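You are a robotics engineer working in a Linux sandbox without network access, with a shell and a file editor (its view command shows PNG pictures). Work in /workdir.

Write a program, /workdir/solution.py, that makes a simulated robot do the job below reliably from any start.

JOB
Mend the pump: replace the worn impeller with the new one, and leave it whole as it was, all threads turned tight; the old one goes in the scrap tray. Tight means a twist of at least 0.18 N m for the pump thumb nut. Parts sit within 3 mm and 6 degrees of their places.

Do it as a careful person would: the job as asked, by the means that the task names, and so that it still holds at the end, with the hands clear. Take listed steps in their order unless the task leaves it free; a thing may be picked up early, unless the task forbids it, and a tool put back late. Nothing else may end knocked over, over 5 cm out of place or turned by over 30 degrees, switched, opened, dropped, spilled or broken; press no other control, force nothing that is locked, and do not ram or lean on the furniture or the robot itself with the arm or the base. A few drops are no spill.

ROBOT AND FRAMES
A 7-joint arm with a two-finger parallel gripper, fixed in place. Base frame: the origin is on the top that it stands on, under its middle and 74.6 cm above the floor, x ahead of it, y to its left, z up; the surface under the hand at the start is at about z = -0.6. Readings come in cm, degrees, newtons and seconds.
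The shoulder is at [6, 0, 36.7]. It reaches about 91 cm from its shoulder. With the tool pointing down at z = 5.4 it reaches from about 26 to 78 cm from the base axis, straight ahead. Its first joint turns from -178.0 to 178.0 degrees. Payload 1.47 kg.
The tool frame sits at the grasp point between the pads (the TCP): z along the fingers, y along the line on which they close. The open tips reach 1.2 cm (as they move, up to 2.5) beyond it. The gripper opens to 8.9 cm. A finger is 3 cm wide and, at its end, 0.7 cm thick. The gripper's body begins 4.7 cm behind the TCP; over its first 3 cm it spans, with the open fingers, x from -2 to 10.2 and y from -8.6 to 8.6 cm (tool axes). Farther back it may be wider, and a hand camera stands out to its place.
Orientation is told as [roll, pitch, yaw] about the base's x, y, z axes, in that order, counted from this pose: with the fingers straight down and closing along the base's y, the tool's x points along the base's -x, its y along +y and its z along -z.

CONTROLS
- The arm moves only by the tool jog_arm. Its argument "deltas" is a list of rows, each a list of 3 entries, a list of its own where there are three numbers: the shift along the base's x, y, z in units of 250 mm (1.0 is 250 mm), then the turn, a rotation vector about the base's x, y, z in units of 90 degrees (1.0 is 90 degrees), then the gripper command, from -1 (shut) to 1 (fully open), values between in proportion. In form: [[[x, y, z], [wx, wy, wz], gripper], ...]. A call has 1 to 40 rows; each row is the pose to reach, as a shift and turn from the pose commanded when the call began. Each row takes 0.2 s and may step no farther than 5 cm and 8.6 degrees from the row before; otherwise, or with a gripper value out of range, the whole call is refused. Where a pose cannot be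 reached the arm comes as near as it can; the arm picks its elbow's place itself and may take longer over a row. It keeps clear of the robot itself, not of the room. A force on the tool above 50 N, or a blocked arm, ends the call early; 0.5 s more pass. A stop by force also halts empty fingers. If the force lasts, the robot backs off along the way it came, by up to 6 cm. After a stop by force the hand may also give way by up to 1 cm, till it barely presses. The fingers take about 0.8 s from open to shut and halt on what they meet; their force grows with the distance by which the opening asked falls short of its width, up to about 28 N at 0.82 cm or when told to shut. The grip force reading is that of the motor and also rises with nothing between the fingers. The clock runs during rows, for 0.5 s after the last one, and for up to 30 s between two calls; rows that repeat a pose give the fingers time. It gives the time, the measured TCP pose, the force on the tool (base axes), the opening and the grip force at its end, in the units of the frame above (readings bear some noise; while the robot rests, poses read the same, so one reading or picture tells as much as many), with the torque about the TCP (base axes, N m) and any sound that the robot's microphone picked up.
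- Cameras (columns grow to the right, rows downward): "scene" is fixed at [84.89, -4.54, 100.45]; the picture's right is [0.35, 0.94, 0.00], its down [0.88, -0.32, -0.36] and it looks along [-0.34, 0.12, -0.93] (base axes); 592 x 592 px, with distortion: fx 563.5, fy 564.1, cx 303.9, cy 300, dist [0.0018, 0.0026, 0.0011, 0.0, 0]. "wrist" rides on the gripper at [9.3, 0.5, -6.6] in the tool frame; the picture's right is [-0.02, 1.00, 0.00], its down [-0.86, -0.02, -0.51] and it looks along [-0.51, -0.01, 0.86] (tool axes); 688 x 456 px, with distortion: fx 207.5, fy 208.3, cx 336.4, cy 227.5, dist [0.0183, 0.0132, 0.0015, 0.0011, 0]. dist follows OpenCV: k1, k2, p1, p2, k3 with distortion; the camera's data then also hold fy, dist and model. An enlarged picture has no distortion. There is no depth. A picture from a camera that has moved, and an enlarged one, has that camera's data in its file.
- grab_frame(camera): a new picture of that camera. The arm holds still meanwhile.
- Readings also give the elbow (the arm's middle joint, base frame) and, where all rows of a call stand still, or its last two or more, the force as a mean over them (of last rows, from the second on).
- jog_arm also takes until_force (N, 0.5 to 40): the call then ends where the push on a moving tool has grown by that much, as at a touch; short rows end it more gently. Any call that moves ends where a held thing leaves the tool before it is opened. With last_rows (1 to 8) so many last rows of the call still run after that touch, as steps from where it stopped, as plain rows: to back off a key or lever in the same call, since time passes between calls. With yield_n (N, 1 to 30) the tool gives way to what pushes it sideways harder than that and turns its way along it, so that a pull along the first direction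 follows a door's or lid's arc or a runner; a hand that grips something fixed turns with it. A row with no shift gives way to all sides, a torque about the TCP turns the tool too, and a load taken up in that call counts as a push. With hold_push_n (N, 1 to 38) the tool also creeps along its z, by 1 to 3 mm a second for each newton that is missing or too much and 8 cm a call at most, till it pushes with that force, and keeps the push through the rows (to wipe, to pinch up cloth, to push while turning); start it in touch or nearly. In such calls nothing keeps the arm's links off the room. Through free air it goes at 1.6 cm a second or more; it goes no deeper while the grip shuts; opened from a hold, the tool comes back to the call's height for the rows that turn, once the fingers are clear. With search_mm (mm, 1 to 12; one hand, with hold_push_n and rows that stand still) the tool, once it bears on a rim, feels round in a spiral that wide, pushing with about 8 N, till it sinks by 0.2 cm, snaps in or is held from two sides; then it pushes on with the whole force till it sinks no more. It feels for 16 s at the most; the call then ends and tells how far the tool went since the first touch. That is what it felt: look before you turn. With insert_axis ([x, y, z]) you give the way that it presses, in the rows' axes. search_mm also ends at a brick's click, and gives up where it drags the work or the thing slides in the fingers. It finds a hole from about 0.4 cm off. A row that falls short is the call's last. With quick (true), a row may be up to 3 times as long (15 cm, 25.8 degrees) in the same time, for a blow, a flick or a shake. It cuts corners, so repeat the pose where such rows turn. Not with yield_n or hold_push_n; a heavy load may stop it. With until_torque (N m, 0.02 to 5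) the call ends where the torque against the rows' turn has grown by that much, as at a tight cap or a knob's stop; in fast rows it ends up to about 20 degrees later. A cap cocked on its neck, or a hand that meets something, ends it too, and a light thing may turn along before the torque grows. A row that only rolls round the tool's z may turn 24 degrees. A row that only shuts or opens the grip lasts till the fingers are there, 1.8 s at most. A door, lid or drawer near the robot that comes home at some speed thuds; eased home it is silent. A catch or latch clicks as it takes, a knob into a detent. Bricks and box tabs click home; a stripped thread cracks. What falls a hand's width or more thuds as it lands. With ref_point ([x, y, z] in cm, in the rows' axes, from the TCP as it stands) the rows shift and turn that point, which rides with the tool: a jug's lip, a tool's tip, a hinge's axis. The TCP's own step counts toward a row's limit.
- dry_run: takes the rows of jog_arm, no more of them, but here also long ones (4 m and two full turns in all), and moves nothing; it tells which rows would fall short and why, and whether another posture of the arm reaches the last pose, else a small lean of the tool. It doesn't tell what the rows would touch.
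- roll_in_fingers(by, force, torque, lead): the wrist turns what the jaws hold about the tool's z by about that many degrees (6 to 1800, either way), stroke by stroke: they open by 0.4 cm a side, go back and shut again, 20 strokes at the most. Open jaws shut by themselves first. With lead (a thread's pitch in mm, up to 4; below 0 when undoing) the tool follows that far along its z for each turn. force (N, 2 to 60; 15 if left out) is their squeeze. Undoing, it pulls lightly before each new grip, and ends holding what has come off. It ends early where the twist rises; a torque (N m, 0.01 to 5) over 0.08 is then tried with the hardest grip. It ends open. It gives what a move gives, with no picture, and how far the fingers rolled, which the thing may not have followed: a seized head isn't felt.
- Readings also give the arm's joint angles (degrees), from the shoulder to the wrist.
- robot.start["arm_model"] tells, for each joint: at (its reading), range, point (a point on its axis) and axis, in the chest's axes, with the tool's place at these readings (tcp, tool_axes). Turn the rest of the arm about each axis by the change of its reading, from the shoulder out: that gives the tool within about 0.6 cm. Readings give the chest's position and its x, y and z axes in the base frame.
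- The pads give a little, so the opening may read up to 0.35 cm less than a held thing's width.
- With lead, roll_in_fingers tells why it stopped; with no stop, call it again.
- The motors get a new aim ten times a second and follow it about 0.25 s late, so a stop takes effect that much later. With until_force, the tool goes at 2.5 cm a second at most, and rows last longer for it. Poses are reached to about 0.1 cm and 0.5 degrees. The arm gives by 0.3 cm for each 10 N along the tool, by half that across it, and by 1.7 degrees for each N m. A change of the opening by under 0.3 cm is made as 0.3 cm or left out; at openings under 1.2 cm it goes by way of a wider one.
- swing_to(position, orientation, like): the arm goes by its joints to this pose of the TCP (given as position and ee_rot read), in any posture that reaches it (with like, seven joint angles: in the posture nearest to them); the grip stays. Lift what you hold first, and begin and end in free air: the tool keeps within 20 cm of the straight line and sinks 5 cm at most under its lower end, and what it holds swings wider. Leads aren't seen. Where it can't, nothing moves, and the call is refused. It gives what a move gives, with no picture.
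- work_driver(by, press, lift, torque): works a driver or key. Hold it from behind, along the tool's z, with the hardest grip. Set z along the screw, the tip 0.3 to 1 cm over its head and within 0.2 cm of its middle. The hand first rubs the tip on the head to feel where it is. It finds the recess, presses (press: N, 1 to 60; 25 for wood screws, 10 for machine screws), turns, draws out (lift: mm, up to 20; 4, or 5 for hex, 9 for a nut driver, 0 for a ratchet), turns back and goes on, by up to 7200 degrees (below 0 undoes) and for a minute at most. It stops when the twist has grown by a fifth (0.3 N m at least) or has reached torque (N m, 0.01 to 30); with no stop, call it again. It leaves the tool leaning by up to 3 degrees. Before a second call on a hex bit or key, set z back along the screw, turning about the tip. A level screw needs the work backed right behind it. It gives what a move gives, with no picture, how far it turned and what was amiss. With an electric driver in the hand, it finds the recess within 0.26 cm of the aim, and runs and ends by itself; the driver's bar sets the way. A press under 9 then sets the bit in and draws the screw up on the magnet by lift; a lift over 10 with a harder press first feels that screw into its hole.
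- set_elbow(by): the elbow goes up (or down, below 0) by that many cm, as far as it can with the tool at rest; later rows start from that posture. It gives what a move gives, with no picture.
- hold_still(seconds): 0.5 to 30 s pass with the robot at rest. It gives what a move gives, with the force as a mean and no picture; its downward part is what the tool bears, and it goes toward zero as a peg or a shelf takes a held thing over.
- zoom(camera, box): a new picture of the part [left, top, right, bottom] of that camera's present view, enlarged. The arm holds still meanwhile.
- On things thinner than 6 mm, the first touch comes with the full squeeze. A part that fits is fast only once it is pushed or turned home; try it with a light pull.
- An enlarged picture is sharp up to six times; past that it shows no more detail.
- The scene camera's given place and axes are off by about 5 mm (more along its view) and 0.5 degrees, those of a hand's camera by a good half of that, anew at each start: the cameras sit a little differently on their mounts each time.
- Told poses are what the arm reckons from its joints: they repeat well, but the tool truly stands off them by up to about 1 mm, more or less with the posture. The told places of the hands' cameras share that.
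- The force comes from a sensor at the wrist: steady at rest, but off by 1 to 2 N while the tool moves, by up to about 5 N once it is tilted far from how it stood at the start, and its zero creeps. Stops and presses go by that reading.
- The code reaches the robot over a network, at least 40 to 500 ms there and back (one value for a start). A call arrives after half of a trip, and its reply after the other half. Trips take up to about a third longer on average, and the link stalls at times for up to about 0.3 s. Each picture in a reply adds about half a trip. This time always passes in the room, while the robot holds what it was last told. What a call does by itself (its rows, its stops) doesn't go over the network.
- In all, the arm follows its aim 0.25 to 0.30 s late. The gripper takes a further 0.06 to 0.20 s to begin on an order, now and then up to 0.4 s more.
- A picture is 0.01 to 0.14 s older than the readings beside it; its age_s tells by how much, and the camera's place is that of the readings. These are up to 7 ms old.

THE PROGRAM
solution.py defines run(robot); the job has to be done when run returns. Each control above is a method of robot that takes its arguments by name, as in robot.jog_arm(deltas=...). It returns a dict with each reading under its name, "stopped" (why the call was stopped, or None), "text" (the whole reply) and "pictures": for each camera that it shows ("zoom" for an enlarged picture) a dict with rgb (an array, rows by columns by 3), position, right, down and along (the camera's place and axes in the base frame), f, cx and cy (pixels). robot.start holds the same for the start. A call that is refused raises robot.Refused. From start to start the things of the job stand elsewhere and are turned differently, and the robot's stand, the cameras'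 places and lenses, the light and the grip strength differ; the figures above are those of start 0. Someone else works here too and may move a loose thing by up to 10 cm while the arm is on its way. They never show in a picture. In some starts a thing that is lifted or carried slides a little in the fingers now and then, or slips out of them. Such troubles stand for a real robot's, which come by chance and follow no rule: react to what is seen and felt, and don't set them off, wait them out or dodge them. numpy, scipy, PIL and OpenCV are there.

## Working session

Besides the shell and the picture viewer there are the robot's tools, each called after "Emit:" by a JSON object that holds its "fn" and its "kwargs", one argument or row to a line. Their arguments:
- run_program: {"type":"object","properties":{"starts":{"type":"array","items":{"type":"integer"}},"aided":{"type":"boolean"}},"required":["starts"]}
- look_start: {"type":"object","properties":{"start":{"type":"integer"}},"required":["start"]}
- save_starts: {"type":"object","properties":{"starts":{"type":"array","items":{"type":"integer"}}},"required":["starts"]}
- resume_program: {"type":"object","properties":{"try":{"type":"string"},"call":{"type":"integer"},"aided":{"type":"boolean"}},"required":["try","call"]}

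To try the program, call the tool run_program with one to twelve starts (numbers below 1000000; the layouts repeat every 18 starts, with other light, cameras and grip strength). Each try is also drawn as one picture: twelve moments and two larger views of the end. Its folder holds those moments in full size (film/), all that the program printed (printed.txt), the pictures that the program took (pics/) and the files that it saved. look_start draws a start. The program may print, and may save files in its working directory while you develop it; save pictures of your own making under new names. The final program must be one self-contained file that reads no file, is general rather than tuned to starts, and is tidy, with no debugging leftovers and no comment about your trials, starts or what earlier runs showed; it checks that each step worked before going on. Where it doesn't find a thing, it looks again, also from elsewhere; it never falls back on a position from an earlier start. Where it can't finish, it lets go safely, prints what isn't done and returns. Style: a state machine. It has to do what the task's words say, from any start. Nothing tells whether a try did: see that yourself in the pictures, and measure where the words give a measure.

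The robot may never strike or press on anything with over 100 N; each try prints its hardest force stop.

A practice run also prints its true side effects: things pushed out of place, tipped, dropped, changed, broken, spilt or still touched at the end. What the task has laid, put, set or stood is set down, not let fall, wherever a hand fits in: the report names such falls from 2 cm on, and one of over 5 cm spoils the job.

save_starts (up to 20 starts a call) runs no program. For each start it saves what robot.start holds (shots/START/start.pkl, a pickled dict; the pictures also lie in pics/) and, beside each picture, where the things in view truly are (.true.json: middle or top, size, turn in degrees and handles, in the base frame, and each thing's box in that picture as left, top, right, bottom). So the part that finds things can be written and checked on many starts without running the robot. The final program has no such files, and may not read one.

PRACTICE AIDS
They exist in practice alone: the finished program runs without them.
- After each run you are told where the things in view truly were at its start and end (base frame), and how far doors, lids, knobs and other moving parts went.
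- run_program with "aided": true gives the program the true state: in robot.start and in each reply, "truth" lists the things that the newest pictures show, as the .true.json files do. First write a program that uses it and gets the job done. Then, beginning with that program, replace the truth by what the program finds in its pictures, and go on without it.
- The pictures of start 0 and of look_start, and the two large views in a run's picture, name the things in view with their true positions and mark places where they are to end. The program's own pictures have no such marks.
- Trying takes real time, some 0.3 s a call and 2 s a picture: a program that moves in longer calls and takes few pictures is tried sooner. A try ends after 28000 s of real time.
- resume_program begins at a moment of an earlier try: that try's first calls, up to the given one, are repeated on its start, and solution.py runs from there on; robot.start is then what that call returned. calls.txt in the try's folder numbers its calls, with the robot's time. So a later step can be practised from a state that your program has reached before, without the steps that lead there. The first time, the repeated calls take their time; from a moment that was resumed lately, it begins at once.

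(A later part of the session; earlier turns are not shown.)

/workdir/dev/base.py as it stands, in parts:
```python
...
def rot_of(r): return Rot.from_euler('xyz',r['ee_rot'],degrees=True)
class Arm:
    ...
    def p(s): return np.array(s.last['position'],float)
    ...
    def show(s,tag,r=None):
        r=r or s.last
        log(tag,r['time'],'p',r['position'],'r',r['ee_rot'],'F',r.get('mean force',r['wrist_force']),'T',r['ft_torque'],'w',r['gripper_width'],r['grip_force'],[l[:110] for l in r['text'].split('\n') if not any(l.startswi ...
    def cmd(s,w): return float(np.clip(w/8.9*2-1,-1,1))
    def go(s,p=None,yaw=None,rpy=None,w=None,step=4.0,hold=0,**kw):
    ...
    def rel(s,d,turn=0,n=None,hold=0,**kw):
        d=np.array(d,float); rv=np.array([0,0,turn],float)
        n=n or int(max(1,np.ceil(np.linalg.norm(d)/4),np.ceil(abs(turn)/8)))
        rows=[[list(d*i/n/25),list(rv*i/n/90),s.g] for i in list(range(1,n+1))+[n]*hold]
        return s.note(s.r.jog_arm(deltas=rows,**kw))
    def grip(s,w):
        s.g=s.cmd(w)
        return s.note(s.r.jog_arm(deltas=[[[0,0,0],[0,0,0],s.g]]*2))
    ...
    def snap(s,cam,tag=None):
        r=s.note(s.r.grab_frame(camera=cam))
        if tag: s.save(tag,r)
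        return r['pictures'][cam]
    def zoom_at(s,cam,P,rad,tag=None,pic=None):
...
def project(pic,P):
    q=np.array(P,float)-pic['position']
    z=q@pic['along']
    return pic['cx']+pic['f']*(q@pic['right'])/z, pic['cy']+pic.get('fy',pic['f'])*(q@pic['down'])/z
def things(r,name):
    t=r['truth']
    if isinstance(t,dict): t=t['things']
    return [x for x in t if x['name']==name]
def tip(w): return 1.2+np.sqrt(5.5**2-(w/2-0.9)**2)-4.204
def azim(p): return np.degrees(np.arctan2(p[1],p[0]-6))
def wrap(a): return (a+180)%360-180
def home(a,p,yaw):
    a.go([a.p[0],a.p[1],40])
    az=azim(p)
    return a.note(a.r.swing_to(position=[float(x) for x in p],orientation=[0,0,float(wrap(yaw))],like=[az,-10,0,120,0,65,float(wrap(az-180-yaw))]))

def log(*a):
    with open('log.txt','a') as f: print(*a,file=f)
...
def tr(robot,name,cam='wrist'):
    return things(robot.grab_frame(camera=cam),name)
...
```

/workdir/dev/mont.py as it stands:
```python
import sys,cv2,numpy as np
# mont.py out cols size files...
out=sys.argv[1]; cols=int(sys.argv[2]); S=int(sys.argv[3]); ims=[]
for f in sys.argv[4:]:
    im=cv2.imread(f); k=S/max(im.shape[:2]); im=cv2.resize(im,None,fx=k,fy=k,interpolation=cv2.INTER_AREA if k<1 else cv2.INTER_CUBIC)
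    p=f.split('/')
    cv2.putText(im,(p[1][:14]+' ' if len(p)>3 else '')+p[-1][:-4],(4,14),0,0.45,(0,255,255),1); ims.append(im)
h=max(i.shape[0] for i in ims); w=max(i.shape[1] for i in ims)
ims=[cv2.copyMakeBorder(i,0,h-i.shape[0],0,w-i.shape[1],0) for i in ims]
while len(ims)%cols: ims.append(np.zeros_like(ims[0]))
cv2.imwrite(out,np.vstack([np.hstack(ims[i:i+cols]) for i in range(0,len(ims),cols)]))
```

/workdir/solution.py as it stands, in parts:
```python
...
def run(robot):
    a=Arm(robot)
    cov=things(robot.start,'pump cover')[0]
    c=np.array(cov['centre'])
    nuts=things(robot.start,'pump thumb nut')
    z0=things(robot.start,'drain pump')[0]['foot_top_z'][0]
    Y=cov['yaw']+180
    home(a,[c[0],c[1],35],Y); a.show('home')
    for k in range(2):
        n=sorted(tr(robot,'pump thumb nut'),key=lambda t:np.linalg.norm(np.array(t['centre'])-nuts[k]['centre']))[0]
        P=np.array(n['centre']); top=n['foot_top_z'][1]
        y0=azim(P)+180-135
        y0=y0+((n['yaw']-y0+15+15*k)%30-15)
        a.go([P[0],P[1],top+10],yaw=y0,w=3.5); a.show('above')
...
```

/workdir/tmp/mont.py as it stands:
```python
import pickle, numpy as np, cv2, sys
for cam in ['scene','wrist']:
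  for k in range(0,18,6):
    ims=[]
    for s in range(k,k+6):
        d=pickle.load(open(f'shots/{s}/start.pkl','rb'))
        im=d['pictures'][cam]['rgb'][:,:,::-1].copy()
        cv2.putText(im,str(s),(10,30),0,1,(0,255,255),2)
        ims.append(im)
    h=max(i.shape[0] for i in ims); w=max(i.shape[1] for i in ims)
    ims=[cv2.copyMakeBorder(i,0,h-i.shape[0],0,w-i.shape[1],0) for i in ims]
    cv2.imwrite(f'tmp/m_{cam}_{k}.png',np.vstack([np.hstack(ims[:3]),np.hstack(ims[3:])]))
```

View /workdir/tmp/a.png

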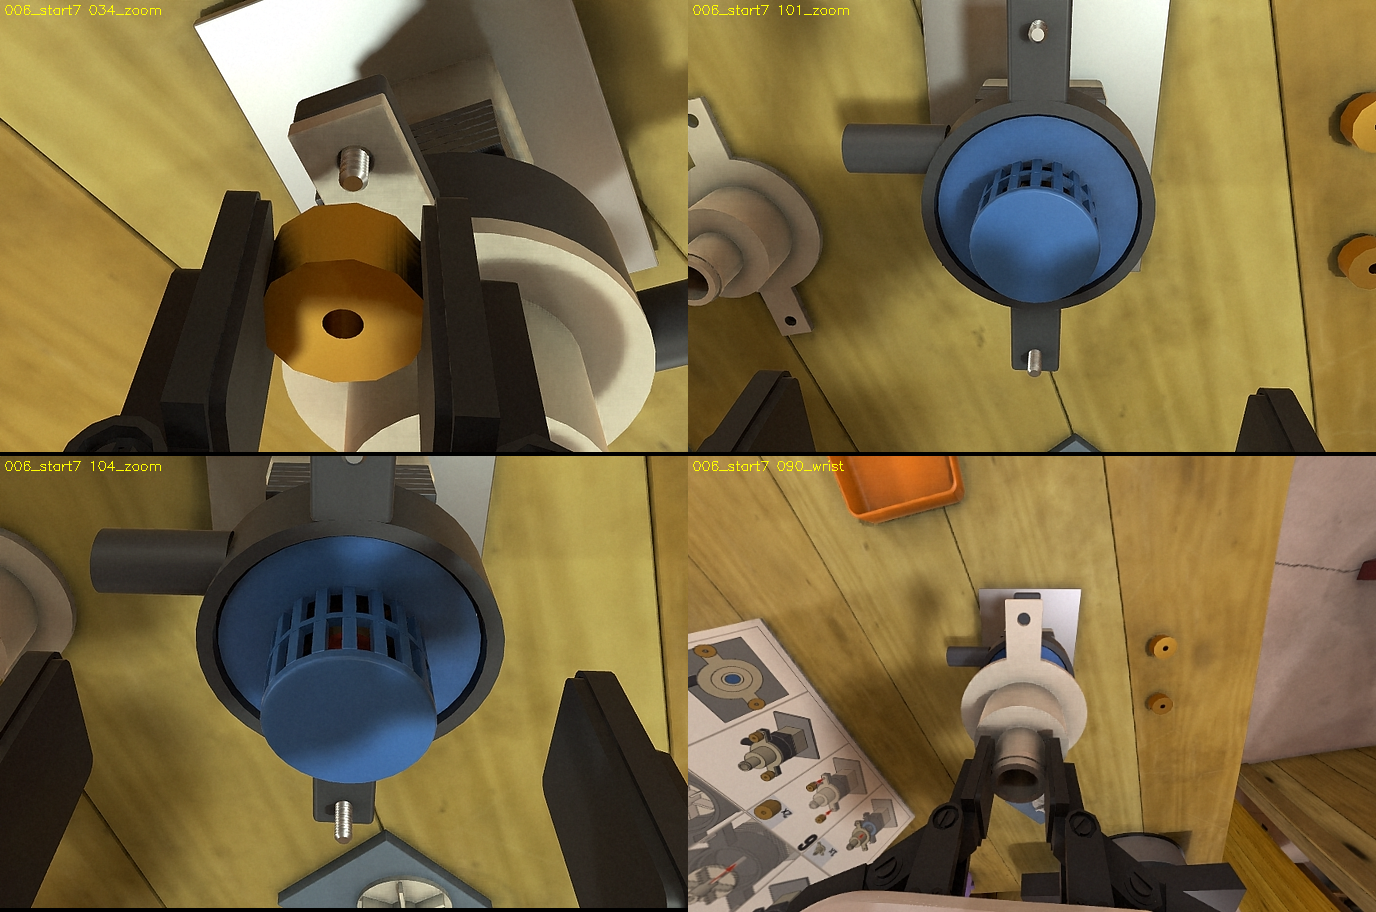

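```bash
cd /workdir; cat > dev/e5.py <<'E'
def T(a,name):
    t=tr(a.r,name)
    if not t: t=tr(a.r,name,'scene')
    log([(x['name'],x['centre'],x['yaw'],x['tilt'],x['foot_top_z']) for x in t]); return t[0]
def take(a,name,w,depth,yaw,pull=12):
    t=T(a,name); c=np.array(t['centre']); top=t['foot_top_z'][1]
    a.go([c[0],c[1],max(a.p[2],top+5)],yaw=yaw,w=w+1.2)
    a.go([c[0],c[1],top+4],yaw=yaw)
    a.zoom_at('wrist',c,5)
    a.go([c[0],c[1],top-depth+tip(w)],yaw=yaw,until_force=6); a.show('down '+name)
    a.grip(0); a.show('grip')
    for i in range(3):
        r=a.rel([0,0,0.12],n=2,hold=3); a.show('lift')
        if r['wrist_force'][2]<-pull: break
    r=a.rel([0,0,3.5],n=20,until_force=pull); a.show('lift')
    a.zoom_at('wrist',a.p-[0,0,3.5],5)
    T(a,name); T(a,'drain pump')
    return not r['stopped']
def put(a,q,z,yaw,w):
    a.go([a.p[0],a.p[1],19]); a.go([q[0],q[1],19],yaw=yaw); a.go([q[0],q[1],z+1.5],yaw=yaw)
    a.rel([0,0,-3],n=15,until_force=3); a.show('touch')
    a.grip(w); a.rel([0,0,15])
def run(robot):
    a=Arm(robot)
    c=np.array([52.3,12.9,8]); Y=168
    if not take(a,'lint strainer',4.1,1.8,Y): return
    put(a,[40,28],3.4,180,5.3)
    a.go([c[0]-5,c[1],18],yaw=Y); a.zoom_at('wrist',c,6)
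    if not take(a,'shaft cap',1.9,1.3,Y): return
    put(a,[58,-3],2.5,180,3)
    a.go([c[0]-5,c[1],18],yaw=Y); a.zoom_at('wrist',c,5)
    if not take(a,'worn impeller',1.6,1.0,Y): return
    put(a,[76.4,20.9],3.6,180,3)
    a.go([c[0]-5,c[1],18],yaw=Y); a.zoom_at('wrist',c,5)
    a.go([c[0],c[1],14],yaw=Y); a.zoom_at('wrist',c+[0,0,0.5],2.5)
    a.go([c[0],c[1],14],yaw=Y+90); a.zoom_at('wrist',c+[0,0,0.5],2.5)
    a.go([c[0],c[1],20],yaw=Y)
    a.go([24.7,14.8,20],yaw=Y)
    a.go([24.7,14.8,8],yaw=Y); a.show('new'); a.zoom_at('wrist',[24.7,14.8,1.4],4)
E
cat dev/base.py dev/e5.py > solution.py
```

```text
(no output)
```

Emit:
{"fn": "resume_program", "kwargs": {
  "try": "006_start7",
  "call": 81,
  "aided": true
}}

```text
start 7: the program ran to its end; ended at 275 s after 83 calls; force stops 0; side effects: none; picture: runs/007_start7/film.png
truly, at the start (base frame, cm): drain pump middle [52.5, 13.7, 4.7], turned -12.0 degrees; new impeller middle [24.7, 14.8, 1.4], turned 117.0 degrees; lint strainer middle [52.3, 12.9, 9.7], turned -12.0 degrees; pump cover middle [52.3, 12.9, 11.7], turned -12.0 degrees; pump thumb nut middle [45.8, 14.3, 10.1], turned -5.0 degrees; pump thumb nut middle [58.9, 11.5, 10.1], turned 27.0 degrees; drainer scrap top [76.4, 20.9, 0.0], turned -3.0 degrees
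truly, at the end (base frame, cm): drain pump middle [52.3, 13.7, 4.7], turned -13.0 degrees; new impeller middle [24.7, 14.8, 1.4], turned 117.0 degrees; lint strainer middle [40.1, 28.1, 1.4], turned 0.0 degrees; pump cover middle [50.4, 31.0, 2.6], turned 0.0 degrees; shaft cap middle [58.1, -3.0, 0.4], turned 0.0 degrees; pump thumb nut middle [42.4, -3.2, 0.4], turned -67.0 degrees; pump thumb nut middle [50.4, -3.0, 0.4], turned -46.0 degrees; worn impeller middle [75.4, 20.6, 1.0], turned -8.0 degrees; drainer scrap top [76.4, 20.9, 0.0], turned -3.0 degrees; spare part board middle [24.2, 16.1, 0.0], turned 35.0 degrees; pump leaflet middle [42.4, 54.4, 12.8], turned 6.0 degrees; purple t-shirt middle [-1.6, 48.2, 2.8], its own corners (two of the hem, then the upper outer ends) [[-0.5, 42.1, -0.3], [-1.0, 47.5, -0.2], [8.2, 52.5, -0.3], [-8.1, 42.3, -0.3]], the middle of its top edge [-1.0, 57.4, 0.0], 19% lying open
```

```bash
cd /workdir; sed 's/the force on the tool changed.*/F/' runs/007_start7/log.txt | cut -c1-200;  python3 dev/mont.py tmp/a.png 3 600 $(ls runs/007_start7/pics/*zoom.png)
```

```text
[('lint strainer', [52.3, 12.9, 9.7], -12.0, 0, [8.2, 11.3])]
down lint strainer 187.1 p [52.28, 12.83, 11.87] r [-0.1, 0.0, 167.9] F [-0.3, 0.7, 0.4] T [-0.11, -0.06, -0.01] w 5.28 0.0 []
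grip 188.5 p [52.26, 12.84, 11.88] r [-0.1, 0.0, 168.4] F [-0.23, 0.85, 0.49] T [-0.13, -0.05, -0.01] w 4.39 27.4 []
lift 190.1 p [52.26, 12.87, 12.08] r [-0.1, 0.0, 168.4] F [-0.4, 0.91, 0.14] T [-0.16, -0.07, -0.01] w 4.39 27.7 []
lift 191.7 p [52.28, 12.86, 12.18] r [-0.1, 0.0, 168.4] F [-0.38, 0.77, 0.24] T [-0.12, -0.05, -0.01] w 4.39 27.3 []
lift 193.3 p [52.26, 12.87, 12.27] r [-0.1, 0.0, 168.4] F [-0.23, 0.94, 0.03] T [-0.13, -0.05, -0.02] w 4.39 27.8 []
lift 197.9 p [52.27, 12.87, 15.75] r [-0.1, 0.0, 168.4] F [-0.3, 0.8, 0.1] T [-0.13, -0.04, -0.02] w 4.39 27.6 []
[('lint strainer', [52.3, 12.9, 13.6], -12.0, 0, [12.1, 15.1])]
[('drain pump', [52.5, 13.7, 4.7], -12.0, 0, [-0.4, 9.9])]
touch 204.4 p [40.07, 28.1, 3.75] r [0.0, 0.1, -180.0] F [0.0, 1.0, 0.8] T [-0.13, -0.06, -0.02] w 4.39 27.8 ['stopped in row 8: F
[('shaft cap', [52.3, 12.9, 9.8], -12.0, 0, [8.9, 10.6])]
down shaft cap 212.7 p [52.32, 12.88, 11.75] r [-0.1, 0.2, 168.2] F [-0.3, 0.8, 0.4] T [-0.12, -0.04, -0.02] w 3.12 0.1 []
grip 214.1 p [52.3, 12.85, 11.74] r [-0.1, 0.3, 168.1] F [0.14, -0.35, 0.4] T [-0.17, -0.06, -0.01] w 1.92 27.8 []
lift 215.7 p [52.3, 12.85, 11.74] r [0.0, 0.3, 168.1] F [1.98, -1.43, -2.23] T [-0.14, -0.1, -0.01] w 1.92 28.3 []
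lift 217.3 p [52.22, 12.85, 11.74] r [0.0, 0.3, 168.1] F [3.22, -1.22, -6.39] T [-0.14, -0.12, -0.03] w 1.92 27.4 []
lift 218.8 p [52.18, 12.86, 11.74] r [0.0, 0.1, 168.1] F [2.09, -1.49, -7.83] T [-0.12, -0.13, -0.02] w 1.92 27.4 []
lift 223.4 p [52.25, 12.94, 15.63] r [-0.1, 0.2, 168.2] F [-0.2, 0.7, 0.1] T [-0.11, -0.03, -0.01] w 1.92 28.2 ['heard: pop']
[('shaft cap', [52.3, 13.0, 13.6], -12.0, 0, [12.8, 14.5])]
[('drain pump', [52.4, 13.7, 4.7], -13.0, 0, [-0.4, 9.9])]
touch 230.3 p [58.07, -3.09, 2.39] r [0.3, 0.0, 180.0] F [-0.8, 1.2, 0.3] T [-0.17, -0.09, -0.01] w 1.92 27.8 ['stopped in row 11: F
[('worn impeller', [52.2, 12.9, 7.8], -13.0, 0, [6.8, 8.9])]
down worn impeller 238.5 p [52.08, 12.9, 10.35] r [0.1, 0.3, 168.3] F [-0.6, 0.7, -0.2] T [-0.12, -0.08, -0.01] w 2.71 0.1 []
grip 239.9 p [52.08, 12.88, 10.35] r [0.1, 0.3, 168.3] F [-0.66, 0.58, -0.01] T [-0.05, -0.17, 0.02] w 1.73 27.8 []
lift 241.5 p [52.08, 12.88, 10.35] r [0.1, 0.3, 168.3] F [0.38, 0.73, -2.98] T [-0.16, -0.09, 0.0] w 1.73 27.4 []
lift 243.1 p [52.08, 12.88, 10.35] r [0.1, 0.4, 168.3] F [0.95, 0.89, -6.14] T [-0.14, -0.08, -0.02] w 1.73 27.8 []
lift 244.7 p [52.08, 12.88, 10.44] r [0.1, 0.3, 168.3] F [0.81, 1.05, -10.15] T [-0.13, -0.09, -0.01] w 1.73 28.7 []
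lift 249.2 p [52.14, 12.96, 14.31] r [0.2, 0.2, 168.3] F [-0.1, 0.9, -0.3] T [-0.15, -0.04, 0.0] w 1.73 27.5 []
[('worn impeller', [52.2, 13.0, 11.7], -17.0, 0, [10.6, 12.8])]
[('drain pump', [52.3, 13.7, 4.7], -13.0, 0, [-0.4, 9.9])]
touch 257.9 p [75.5, 20.58, 10.21] r [0.0, 0.1, 179.6] F [-0.5, 0.9, -0.2] T [-0.14, -0.08, -0.02] w 1.73 28.0 []
new 274.8 p [24.64, 14.85, 8.06] r [0.0, -0.3, 168.1] F [-0.6, 1.2, -0.1] T [-0.18, -0.09, -0.01] w 3.0 0.2 []
```

View /workdir/tmp/a.png

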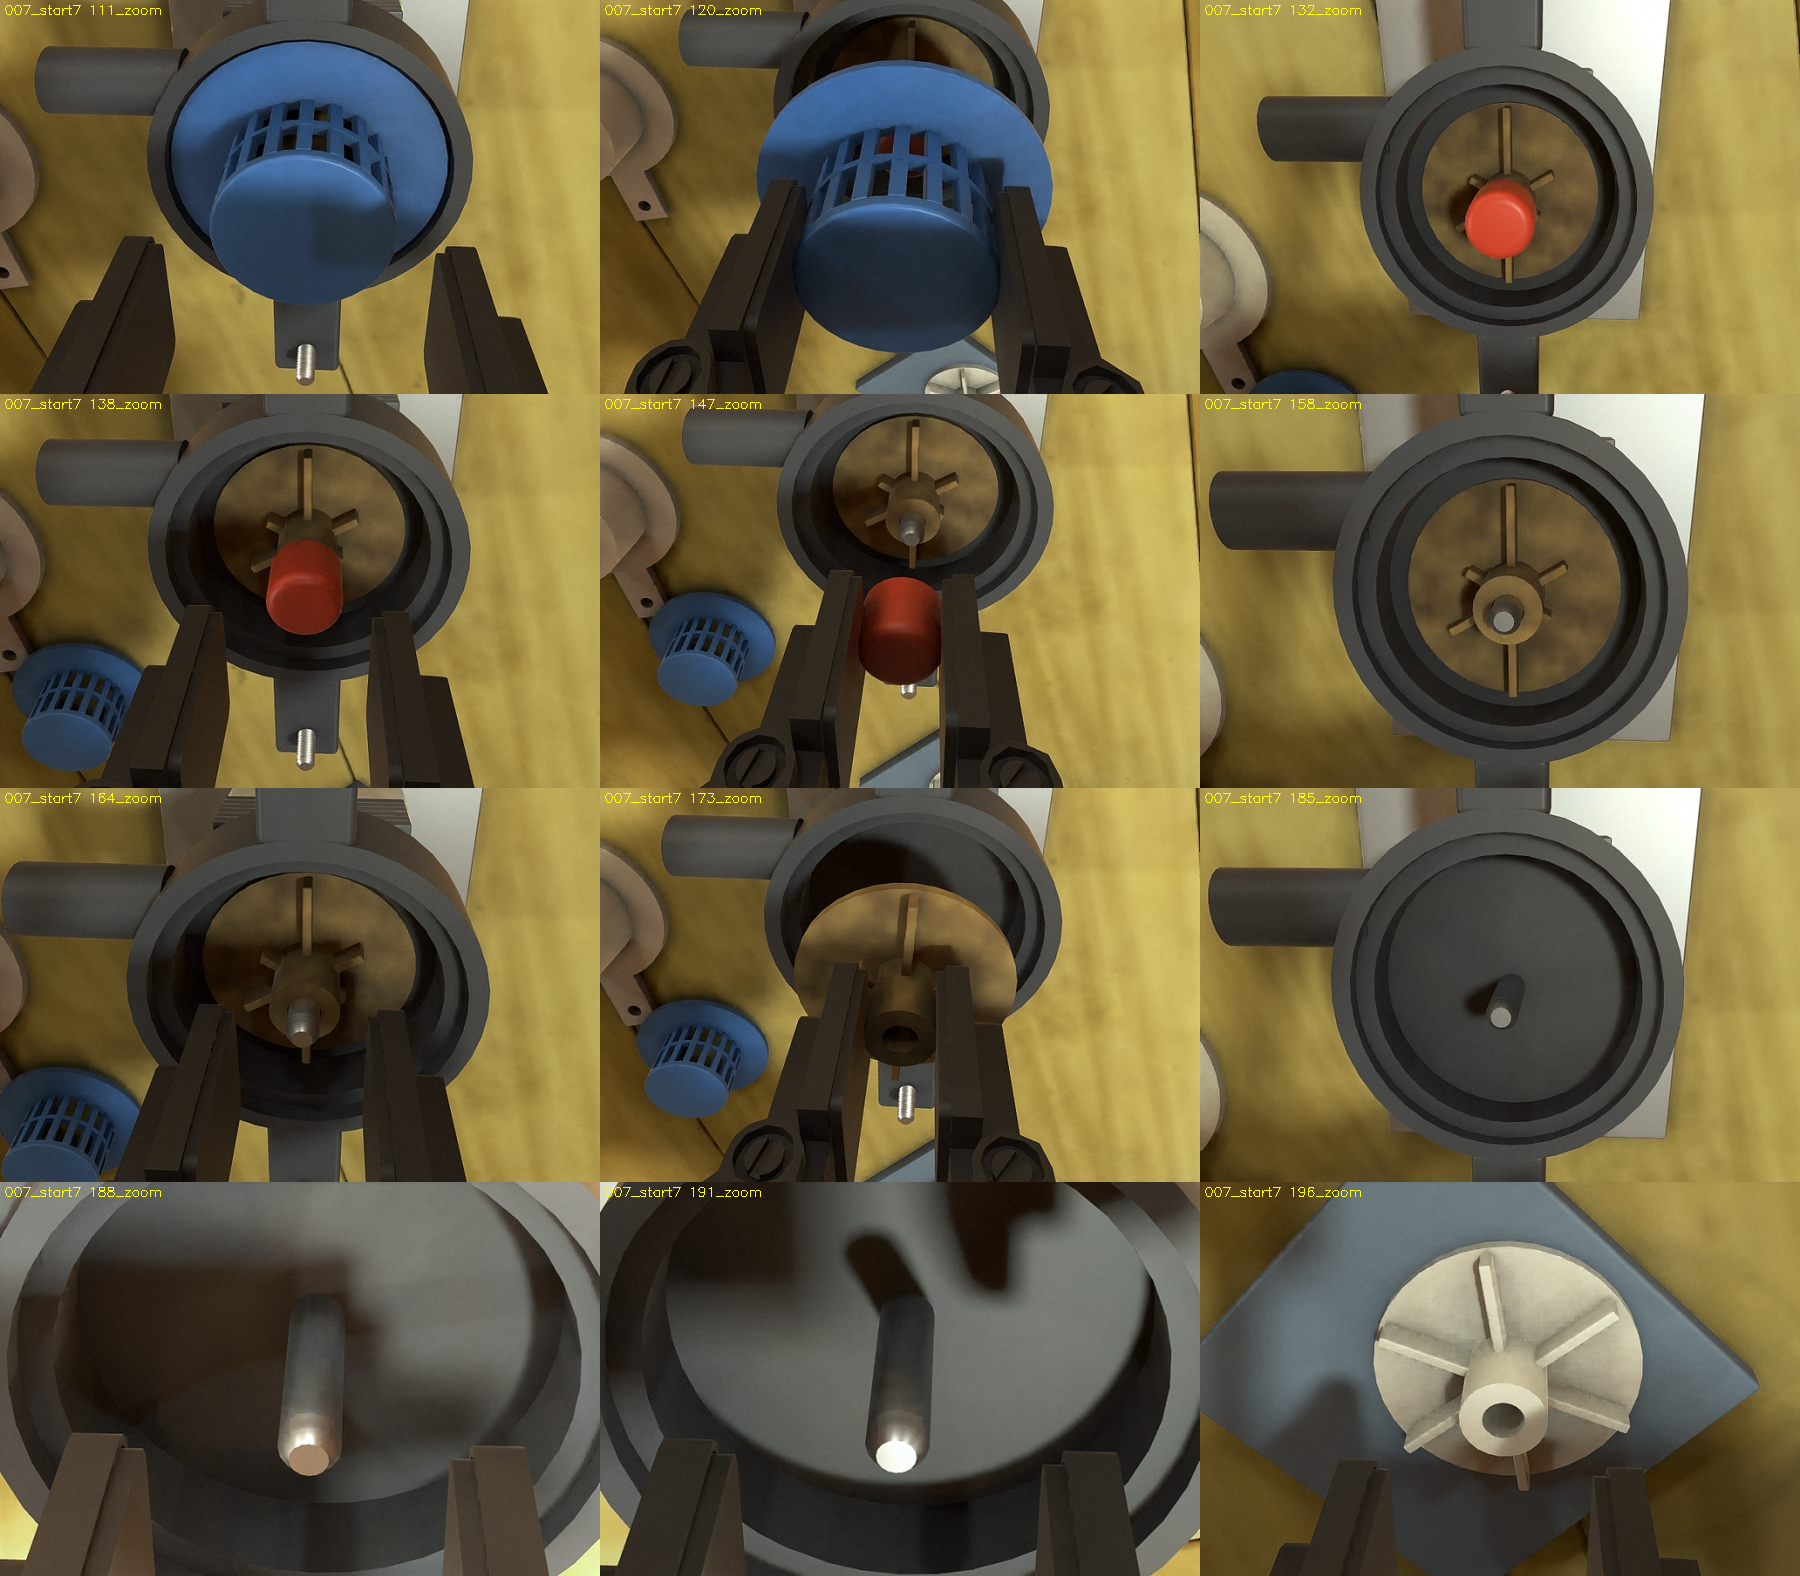

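```bash
cd /workdir
cat > tmp/rect.py <<'E'
import pickle,numpy as np,cv2,sys
sys.path.insert(0,'dev')
from base import project
ims=[]
for s in (0,6,5,4,12,9):
    p=pickle.load(open(f'shots/{s}/start.pkl','rb'))['pictures']['scene']
    X,Y=np.meshgrid(np.arange(-10,40,.1),np.arange(25,-25,-.1))
    u,v=project(p,np.stack([X,Y,0*X+10],-1))
    im=cv2.remap(p['rgb'][:,:,::-1],u.astype('f4'),v.astype('f4'),1)
    im=(255*(im/255)**.6).astype('u1')
    for k in range(0,500,50):
        im[k,::3]=(0,255,0); im[::3,k]=(0,255,0)
    ims.append(im)
cv2.imwrite('tmp/a.png',np.vstack([np.hstack(ims[:3]),np.hstack(ims[3:])]))
E
python3 tmp/rect.py
python3 - <<'E'
import pickle,numpy as np
from scipy.spatial.transform import Rotation as R
from scipy.optimize import least_squares
m=pickle.load(open('/workdir/shots/0/start.pkl','rb'))['arm_model']
def fk(q):
    p=np.array(m['tcp']); A=np.array(m['tool_axes']).T
    for i in range(6,-1,-1):
        r=R.from_rotvec(np.array(m['axis'][i])*np.radians(q[i]-m['at'][i])).as_matrix(); c=np.array(m['point'][i])
        p=r@(p-c)+c; A=r@A
    return p+[0,0,36.7],A
for z in (3.5,8,12,20,35,45):
  for lean in (-20,-10,0,10,20):
    ok=[]; q=np.array([0,120,60.])
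    for rs in (np.arange(40,5,-.5),np.arange(40,90,.5)):
      q=np.array([0,120,60.])
      for r in rs:
        def f(q):
            p,A=fk([0,q[0],0,q[1],0,q[2],0]); return [p[0]-6-r,p[2]-z,np.degrees(np.arctan2(A[0,2],-A[2,2]))-lean]
        s=least_squares(f,q); q=s.x
        if s.cost<1e-4 and -116<q[0]<118 and -3<q[1]<181 and -95<q[2]<178: ok.append((r,np.round(q)))
        else: break
    print(z,lean,min(ok,key=lambda t:t[0]),max(ok,key=lambda t:t[0]))
E
```

```text
3.5 -20 (np.float64(10.0), array([ 11., 181.,   8.])) (np.float64(63.0), array([82., 31., 87.]))
3.5 -10 (np.float64(14.5), array([ 12., 181.,  -3.])) (np.float64(67.5), array([82., 31., 77.]))
3.5 0 (np.float64(18.0), array([ 17., 181., -18.])) (np.float64(71.5), array([80., 36., 64.]))
3.5 10 (np.float64(20.5), array([ 27., 181., -38.])) (np.float64(75.5), array([83., 35., 53.]))
3.5 20 (np.float64(20.5), array([ 47., 181., -68.])) (np.float64(79.0), array([86., 33., 42.]))
8 -20 (np.float64(12.0), array([ -9., 181.,  29.])) (np.float64(63.5), array([81., 26., 93.]))
8 -10 (np.float64(16.5), array([ -9., 181.,  18.])) (np.float64(68.0), array([81., 25., 83.]))
8 0 (np.float64(20.5), array([ -5., 181.,   4.])) (np.float64(72.0), array([77., 35., 68.]))
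8 10 (np.float64(24.0), array([  3., 181., -14.])) (np.float64(76.0), array([78., 36., 56.]))
8 20 (np.float64(26.5), array([ 15., 181., -35.])) (np.float64(79.5), array([80., 37., 44.]))
12 -20 (np.float64(12.5), array([-26., 180.,  45.])) (np.float64(63.5), array([76., 29., 96.]))
12 -10 (np.float64(17.0), array([-25., 180.,  35.])) (np.float64(68.0), array([76., 29., 85.]))
12 0 (np.float64(21.5), array([-21., 180.,  21.])) (np.float64(72.5), array([80., 23., 77.]))
12 10 (np.float64(25.5), array([-14., 180.,   4.])) (np.float64(76.5), array([77., 30., 62.]))
12 20 (np.float64(28.5), array([ -4., 181., -16.])) (np.float64(80.0), array([77., 35., 48.]))
20 -20 (np.float64(9.0), array([-63., 180.,  82.])) (np.float64(62.5), array([64., 36., 99.]))
20 -10 (np.float64(13.5), array([-63., 181.,  72.])) (np.float64(67.0), array([64., 37., 89.]))
20 0 (np.float64(18.5), array([-58., 181.,  57.])) (np.float64(72.0), array([73., 23., 84.]))
20 10 (np.float64(24.0), array([-49., 180.,  38.])) (np.float64(76.0), array([68., 35., 67.]))
20 20 (np.float64(28.5), array([-39., 181.,  18.])) (np.float64(80.0), array([70., 35., 55.]))
35 -20 (np.float64(5.5), array([-74., 158., 115.])) (np.float64(58.5), array([ 51.,  36., 113.]))
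35 -10 (np.float64(5.5), array([-85., 160., 115.])) (np.float64(63.5), array([ 57.,  25., 108.]))
35 0 (np.float64(5.5), array([-98., 162., 115.])) (np.float64(68.0), array([53., 33., 93.]))
35 10 (np.float64(5.5), array([-110.,  164.,  116.])) (np.float64(73.0), array([58., 28., 84.]))
35 20 (np.float64(9.5), array([-116.,  169.,  107.])) (np.float64(77.5), array([59., 31., 71.]))
45 -20 (np.float64(5.5), array([-64., 139., 126.])) (np.float64(53.5), array([ 42.,  35., 124.]))
45 -10 (np.float64(5.5), array([-73., 140., 122.])) (np.float64(58.5), array([ 47.,  24., 118.]))
45 0 (np.float64(5.5), array([-82., 142., 119.])) (np.float64(63.0), array([ 42.,  36., 102.]))
45 10 (np.float64(5.5), array([-91., 145., 116.])) (np.float64(68.5), array([47., 29., 93.]))
45 20 (np.float64(5.5), array([-101.,  147.,  113.])) (np.float64(73.5), array([49., 31., 80.]))
```

View /workdir/tmp/a.png

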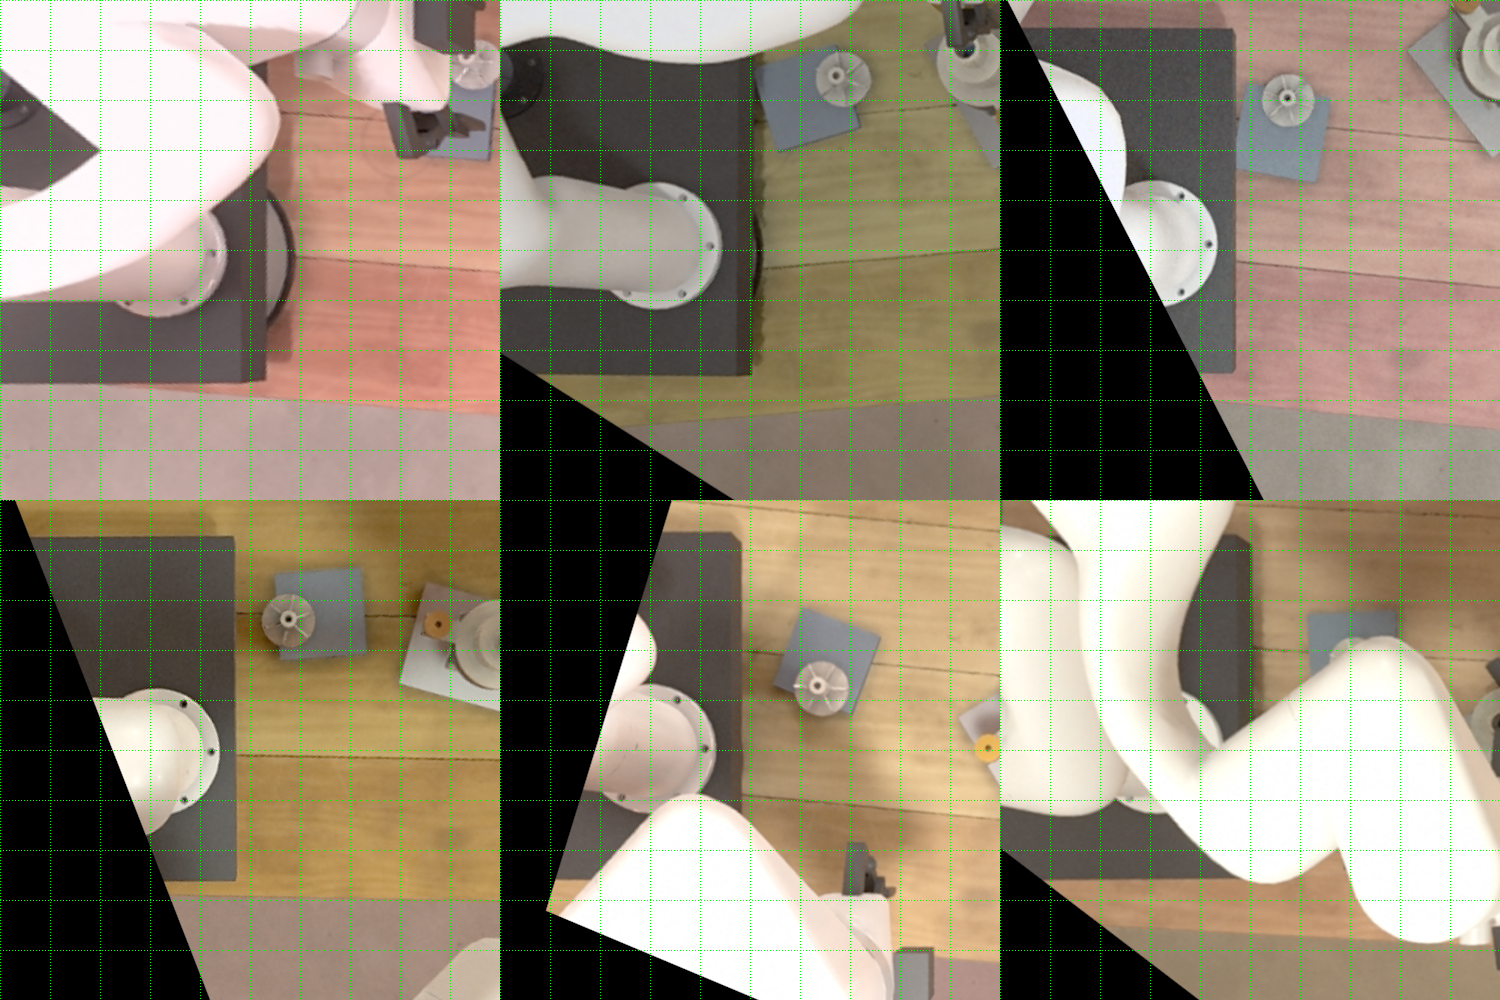

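```bash
cd /workdir; cat >> dev/base.py <<'E'
def wrist_pose(a):
    s=a.r.start; w=a.mount
    R=rot_of(a.last).as_matrix()@w['R'].T
    pic=dict(w['pic']); pic['position']=a.p+R@(w['pic']['position']-w['p'])
    for k in ('right','down','along'): pic[k]=R@w['pic'][k]
    return pic
def mount(a):
    pic=a.snap('wrist'); a.mount=dict(pic=pic,p=a.p,R=rot_of(a.last).as_matrix())
def orbit(a,P,top,rad,tag,hs=(5,5,13,13),ys=(-135,45,135,-45)):
    out=[]
    for h,y in zip(hs,ys):
        yaw=azim(P)+180+y
        cur=wrap(a.yaw-azim(P)-180)
        d=np.array([P[0],P[1],top+h])-a.p
        a.rel(d,y-cur,hold=1)
        out.append((a.zoom_at('wrist',P,rad,pic=wrist_pose(a)),{k:a.last[k] for k in ('position','ee_rot','gripper_width')}))
    pickle.dump((out,a.rawtruth),open(tag+'.pkl','wb'))
E
cat > dev/e6.py <<'E'
def run(robot):
    a=Arm(robot); mount(a)
    a.go([30,14,22],yaw=200,w=8.9)
    for tag,P,rad,top,hs in (('body',[52.2,12.9,8.5],8,10,(5,5,10,10)),('strainer',[40.1,28.1,1],4.5,3,(8,8,12,12)),('cover',[50.4,31,2],8.5,6,(6,6,12,12)),('imp',[28,14.8,1],6,3,(5,5,9,9)),('nut',[42.4,-3.2,.5],2.2,1.3,(6,6,9,9)),('cap',[58.1,-3,.4],2,1.3,(6,6,9,9))):
        a.go([P[0],P[1],22],yaw=azim(P)+180)
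        orbit(a,P,top,rad,tag,hs)
        a.rel([0,0,22-a.p[2]])
E
cat > dev/e7.py <<'E'
def run(robot):
    a=Arm(robot); mount(a)
    sc=robot.start['pictures']['scene']
    mid=sc['position']-sc['along']*sc['position'][2]/sc['along'][2]
    az=azim(mid)-75
    home(a,[6+30*np.cos(np.radians(az)),30*np.sin(np.radians(az)),40],az+180); a.show('away'); log(a.last['joint angles'],mid)
    a.snap('scene','survey')
    c=np.array(things({'truth':a.rawtruth},'pump cover')[0]['centre'])
    a.go([c[0],c[1],30],yaw=azim(c)+180); a.show('over'); log(a.last['joint angles'])
    orbit(a,c-[0,0,1.5],14.8,9.5,'closed')
    a.go([c[0],c[1],19.5],w=0,hold=3)
    a.rel([0,0,-4],n=20,until_force=5); a.show('touch')
    for i in range(2): a.rel([0,0,-.12],n=1,hold=2); a.show('press')
    log(things({'truth':a.rawtruth},'pump cover'))
    a.rel([0,0,4])
E
cat dev/base.py dev/e6.py > solution.py; tail -1 runs/007_start7/calls.txt
```

```text
164 275.0 s zoom
```

Emit:
{"fn": "resume_program", "kwargs": {
  "try": "007_start7",
  "call": 164,
  "aided": true
}}

```text
start 7: the program ran to its end; ended at 408 s after 62 calls; force stops 0; side effects: none; picture: runs/008_start7/film.png
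truly, at the start (base frame, cm): drain pump middle [52.5, 13.7, 4.7], turned -12.0 degrees; new impeller middle [24.7, 14.8, 1.4], turned 117.0 degrees; lint strainer middle [52.3, 12.9, 9.7], turned -12.0 degrees; pump cover middle [52.3, 12.9, 11.7], turned -12.0 degrees; pump thumb nut middle [45.8, 14.3, 10.1], turned -5.0 degrees; pump thumb nut middle [58.9, 11.5, 10.1], turned 27.0 degrees; drainer scrap top [76.4, 20.9, 0.0], turned -3.0 degrees
truly, at the end (base frame, cm): drain pump middle [52.5, 13.7, 4.7], turned -12.0 degrees; new impeller middle [24.7, 14.8, 1.4], turned 117.0 degrees; lint strainer middle [41.5, 25.8, 1.1], turned -34.0 degrees; pump cover middle [50.3, 31.0, 2.6], turned -1.0 degrees; shaft cap middle [75.6, 20.9, 0.8], turned 0.0 degrees; pump thumb nut middle [42.4, -3.2, 0.4], turned -67.0 degrees; pump thumb nut middle [50.4, -3.0, 0.4], turned -46.0 degrees; worn impeller middle [52.3, 12.9, 7.8], turned -12.0 degrees; drainer scrap top [76.4, 20.9, 0.0], turned -3.0 degrees; scrap tray middle [76.4, 20.9, 1.1], turned -3.0 degrees; spare part board middle [24.2, 16.1, 0.0], turned 35.0 degrees
```

```bash
cd /workdir; cat dev/base.py dev/e7.py > solution.py; ls runs/008_start7
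```

```text
body.pkl
calls.txt
cap.pkl
cover.pkl
film
film.png
imp.pkl
nut.pkl
pics
printed.txt
solution.py
strainer.pkl
```

Emit:
{"fn": "run_program", "kwargs": {
  "starts": [0,1,3,4,6,9,10,15],
  "aided": true
}}

```text
start 0: the program ran to its end; ended at 39 s after 18 calls; force stops 0; side effects: none; picture: runs/009_start0/film.png
truly, at the start (base frame, cm): drain pump middle [45.0, 10.6, 4.6], turned -68.0 degrees; new impeller middle [31.9, 21.7, 1.0], turned -60.0 degrees; lint strainer middle [44.3, 10.3, 9.7], turned -68.0 degrees; pump cover middle [44.3, 10.3, 11.7], turned -68.0 degrees; pump thumb nut middle [41.7, 16.6, 10.1], turned -13.0 degrees; pump thumb nut middle [46.9, 4.1, 10.1], turned 61.0 degrees; drainer scrap top [75.7, 10.9, -0.2], turned 22.0 degrees; spare part board middle [29.0, 15.9, -0.2], turned -4.0 degrees; scrap tray middle [75.7, 10.9, 0.9], turned 22.0 degrees; pump leaflet middle [48.0, 51.5, 12.7], turned -4.0 degrees
truly, at the end (base frame, cm): drain pump middle [45.0, 10.6, 4.6], turned -68.0 degrees; new impeller middle [31.9, 21.7, 1.0], turned -60.0 degrees; lint strainer middle [44.3, 10.3, 9.7], turned -68.0 degrees; pump cover middle [44.4, 10.4, 11.7], turned -68.0 degrees; pump thumb nut middle [41.7, 16.6, 10.1], turned -13.0 degrees; pump thumb nut middle [46.9, 4.1, 10.1], turned 61.0 degrees; drainer scrap top [75.7, 10.9, -0.2], turned 22.0 degrees; spare part board middle [29.0, 15.9, -0.2], turned -4.0 degrees; scrap tray middle [75.7, 10.9, 0.9], turned 22.0 degrees; pump leaflet middle [48.0, 51.5, 12.7], turned -4.0 degrees

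start 1: the program ran to its end; ended at 41 s after 18 calls; force stops 0; side effects: none; picture: runs/009_start1/film.png
truly, at the start (base frame, cm): 
truly, at the end (base frame, cm):

start 3: the program ran to its end; ended at 39 s after 18 calls; force stops 0; side effects: none; picture: runs/009_start3/film.png
truly, at the start (base frame, cm): drain pump middle [51.5, 30.2, 4.3], turned 130.0 degrees; new impeller middle [73.4, 21.2, 1.0], turned -105.0 degrees; lint strainer middle [52.1, 30.7, 9.2], turned 130.0 degrees; pump cover middle [52.1, 30.7, 11.1], turned 130.0 degrees; pump thumb nut middle [56.3, 25.7, 9.6], turned -130.0 degrees; pump thumb nut middle [47.8, 35.7, 9.5], turned 1.0 degrees; drainer scrap top [31.3, 31.2, -0.4], turned 152.0 degrees; scrap tray middle [31.3, 31.2, 0.7], turned 152.0 degrees
truly, at the end (base frame, cm): drain pump middle [51.5, 30.2, 4.3], turned 130.0 degrees; new impeller middle [73.4, 21.2, 1.0], turned -105.0 degrees; lint strainer middle [52.1, 30.7, 9.2], turned 130.0 degrees; pump cover middle [52.1, 30.7, 11.1], turned 130.0 degrees; pump thumb nut middle [56.3, 25.7, 9.6], turned -130.0 degrees; pump thumb nut middle [47.8, 35.7, 9.5], turned 1.0 degrees; drainer scrap top [31.3, 31.2, -0.4], turned 152.0 degrees; scrap tray middle [31.3, 31.2, 0.7], turned 152.0 degrees; spare part board middle [72.5, 23.6, -0.4], turned 175.0 degrees; pump leaflet middle [52.7, -8.8, 12.5], turned 174.0 degrees

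start 4: the program ran to its end; ended at 42 s after 18 calls; force stops 0; side effects: none; picture: runs/009_start4/film.png
truly, at the start (base frame, cm): drain pump middle [41.0, 11.5, 4.5], turned -16.0 degrees; new impeller middle [19.3, 14.2, 1.0], turned 18.0 degrees; lint strainer middle [40.8, 10.7, 9.6], turned -16.0 degrees; pump cover middle [40.8, 10.7, 11.7], turned -16.0 degrees; pump thumb nut middle [34.1, 12.6, 9.9], turned -16.0 degrees; pump thumb nut middle [47.4, 8.8, 10.1], turned 136.0 degrees; drainer scrap top [63.6, 17.3, -0.4], turned 4.0 degrees; scrap tray middle [63.6, 17.3, 0.7], turned 4.0 degrees; spare part board middle [22.9, 15.0, -0.4], turned 4.0 degrees
truly, at the end (base frame, cm): drain pump middle [41.0, 11.5, 4.5], turned -16.0 degrees; new impeller middle [19.3, 14.2, 1.0], turned 18.0 degrees; lint strainer middle [40.8, 10.7, 9.6], turned -16.0 degrees; pump cover middle [40.8, 10.7, 11.7], turned -16.0 degrees; pump thumb nut middle [34.1, 12.6, 9.9], turned -16.0 degrees; pump thumb nut middle [47.4, 8.8, 10.1], turned 136.0 degrees; drainer scrap top [63.6, 17.3, -0.4], turned 4.0 degrees; spare part board middle [22.9, 15.0, -0.4], turned 4.0 degrees; scrap tray middle [63.6, 17.3, 0.7], turned 4.0 degrees; pump leaflet middle [42.8, 52.3, 12.5], turned -3.0 degrees

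start 6: the program ran to its end; ended at 38 s after 18 calls; force stops 0; side effects: none; picture: runs/009_start6/film.png
truly, at the start (base frame, cm): drain pump middle [38.5, 19.4, 4.6], turned -60.0 degrees; new impeller middle [20.4, 19.0, 1.2], turned 100.0 degrees; lint strainer middle [37.8, 19.0, 9.7], turned -60.0 degrees; pump cover middle [37.8, 19.0, 11.7], turned -60.0 degrees; pump thumb nut middle [34.4, 24.9, 10.0], turned -60.0 degrees; pump thumb nut middle [41.2, 13.1, 10.2], turned -100.0 degrees; drainer scrap top [59.6, 19.2, -0.2], turned 30.0 degrees; scrap tray middle [59.6, 19.2, 0.9], turned 30.0 degrees; pump leaflet middle [31.2, 54.8, 12.6], turned 5.0 degrees; spare part board middle [16.2, 17.0, -0.2], turned 17.0 degrees
truly, at the end (base frame, cm): drain pump middle [38.5, 19.4, 4.6], turned -60.0 degrees; new impeller middle [20.4, 19.0, 1.2], turned 100.0 degrees; lint strainer middle [37.8, 19.0, 9.7], turned -60.0 degrees; pump cover middle [37.8, 19.0, 11.7], turned -60.0 degrees; pump thumb nut middle [34.4, 24.9, 10.0], turned -60.0 degrees; pump thumb nut middle [41.2, 13.1, 10.2], turned -100.0 degrees; drainer scrap top [59.6, 19.2, -0.2], turned 30.0 degrees; scrap tray middle [59.6, 19.2, 0.9], turned 30.0 degrees; spare part board middle [16.2, 17.0, -0.2], turned 17.0 degrees; pump leaflet middle [31.2, 54.8, 12.6], turned 5.0 degrees

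start 9: the program ran to its end; ended at 47 s after 18 calls; force stops 0; side effects: none; picture: runs/009_start9/film.png
truly, at the start (base frame, cm): drain pump middle [40.6, 2.6, 4.7], turned 34.0 degrees; new impeller middle [22.2, 10.2, 1.4], turned 42.0 degrees; lint strainer middle [41.0, 2.0, 9.5], turned 34.0 degrees; pump cover middle [41.0, 2.0, 11.4], turned 34.0 degrees; pump thumb nut middle [35.6, -1.6, 10.0], turned 131.0 degrees; pump thumb nut middle [46.4, 5.6, 10.0], turned 78.0 degrees; drainer scrap top [62.6, 11.0, 0.1], turned 18.0 degrees; scrap tray middle [62.6, 11.0, 1.2], turned 18.0 degrees; spare part board middle [21.9, 11.0, 0.1], turned 2.0 degrees
truly, at the end (base frame, cm): drain pump middle [40.6, 2.6, 4.7], turned 34.0 degrees; new impeller middle [22.2, 10.2, 1.4], turned 42.0 degrees; lint strainer middle [41.0, 2.0, 9.5], turned 34.0 degrees; pump cover middle [41.1, 2.0, 11.4], turned 34.0 degrees; pump thumb nut middle [35.6, -1.6, 10.0], turned 131.0 degrees; pump thumb nut middle [46.4, 5.6, 10.0], turned 78.0 degrees; drainer scrap top [62.6, 11.0, 0.1], turned 18.0 degrees; spare part board middle [21.9, 11.0, 0.1], turned 2.0 degrees; scrap tray middle [62.6, 11.0, 1.2], turned 18.0 degrees

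start 10: the program ran to its end; ended at 39 s after 18 calls; force stops 0; side effects: none; picture: runs/009_start10/film.png
truly, at the start (base frame, cm): drain pump middle [31.4, -32.0, 4.3], turned -64.0 degrees; new impeller middle [22.1, -8.1, 1.1], turned -121.0 degrees; lint strainer middle [30.7, -32.4, 9.1], turned -64.0 degrees; pump cover middle [30.7, -32.4, 11.1], turned -64.0 degrees; pump thumb nut middle [27.9, -26.5, 9.5], turned -26.0 degrees; pump thumb nut middle [33.6, -38.3, 9.5], turned 78.0 degrees; drainer scrap top [51.9, -48.5, -0.4], turned -25.0 degrees; pump leaflet middle [58.9, -1.3, 12.5], turned -47.0 degrees; spare part board middle [17.5, -9.2, -0.4], turned -58.0 degrees
truly, at the end (base frame, cm): drain pump middle [31.4, -32.0, 4.3], turned -64.0 degrees; new impeller middle [22.1, -8.1, 1.1], turned -121.0 degrees; lint strainer middle [30.7, -32.4, 9.1], turned -64.0 degrees; pump cover middle [30.8, -32.4, 11.1], turned -64.0 degrees; pump thumb nut middle [27.9, -26.5, 9.5], turned -26.0 degrees; pump thumb nut middle [33.6, -38.3, 9.5], turned 78.0 degrees; drainer scrap top [51.9, -48.5, -0.4], turned -25.0 degrees; scrap tray middle [51.9, -48.5, 0.7], turned -25.0 degrees; spare part board middle [17.5, -9.2, -0.4], turned -58.0 degrees; pump leaflet middle [58.9, -1.3, 12.5], turned -47.0 degrees

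start 15: the program ran to its end; ended at 35 s after 18 calls; force stops 0; side effects: none; picture: runs/009_start15/film.png
truly, at the start (base frame, cm): drain pump middle [51.0, 31.8, 5.1], turned 15.0 degrees; new impeller middle [28.4, 27.5, 1.6], turned 135.0 degrees; lint strainer middle [51.2, 31.0, 10.3], turned 15.0 degrees; pump cover middle [51.2, 31.0, 12.4], turned 15.0 degrees; pump thumb nut middle [44.5, 29.2, 10.8], turned 13.0 degrees; pump thumb nut middle [58.0, 32.7, 10.6], turned 15.0 degrees; drainer scrap top [73.8, 24.0, 0.1], turned -34.0 degrees; spare part board middle [28.7, 23.4, 0.1], turned 3.0 degrees
truly, at the end (base frame, cm): drain pump middle [51.0, 31.8, 5.1], turned 15.0 degrees; new impeller middle [28.4, 27.5, 1.6], turned 135.0 degrees; lint strainer middle [51.2, 31.0, 10.3], turned 15.0 degrees; pump cover middle [51.2, 31.0, 12.4], turned 15.0 degrees; pump thumb nut middle [44.5, 29.2, 10.8], turned 13.0 degrees; pump thumb nut middle [58.0, 32.7, 10.6], turned 15.0 degrees; drainer scrap top [73.8, 24.0, 0.1], turned -34.0 degrees; pump leaflet middle [49.0, 58.8, 13.0], turned 0.0 degrees; scrap tray middle [73.8, 24.0, 1.2], turned -34.0 degrees; spare part board middle [28.7, 23.4, 0.1], turned 3.0 degrees
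```

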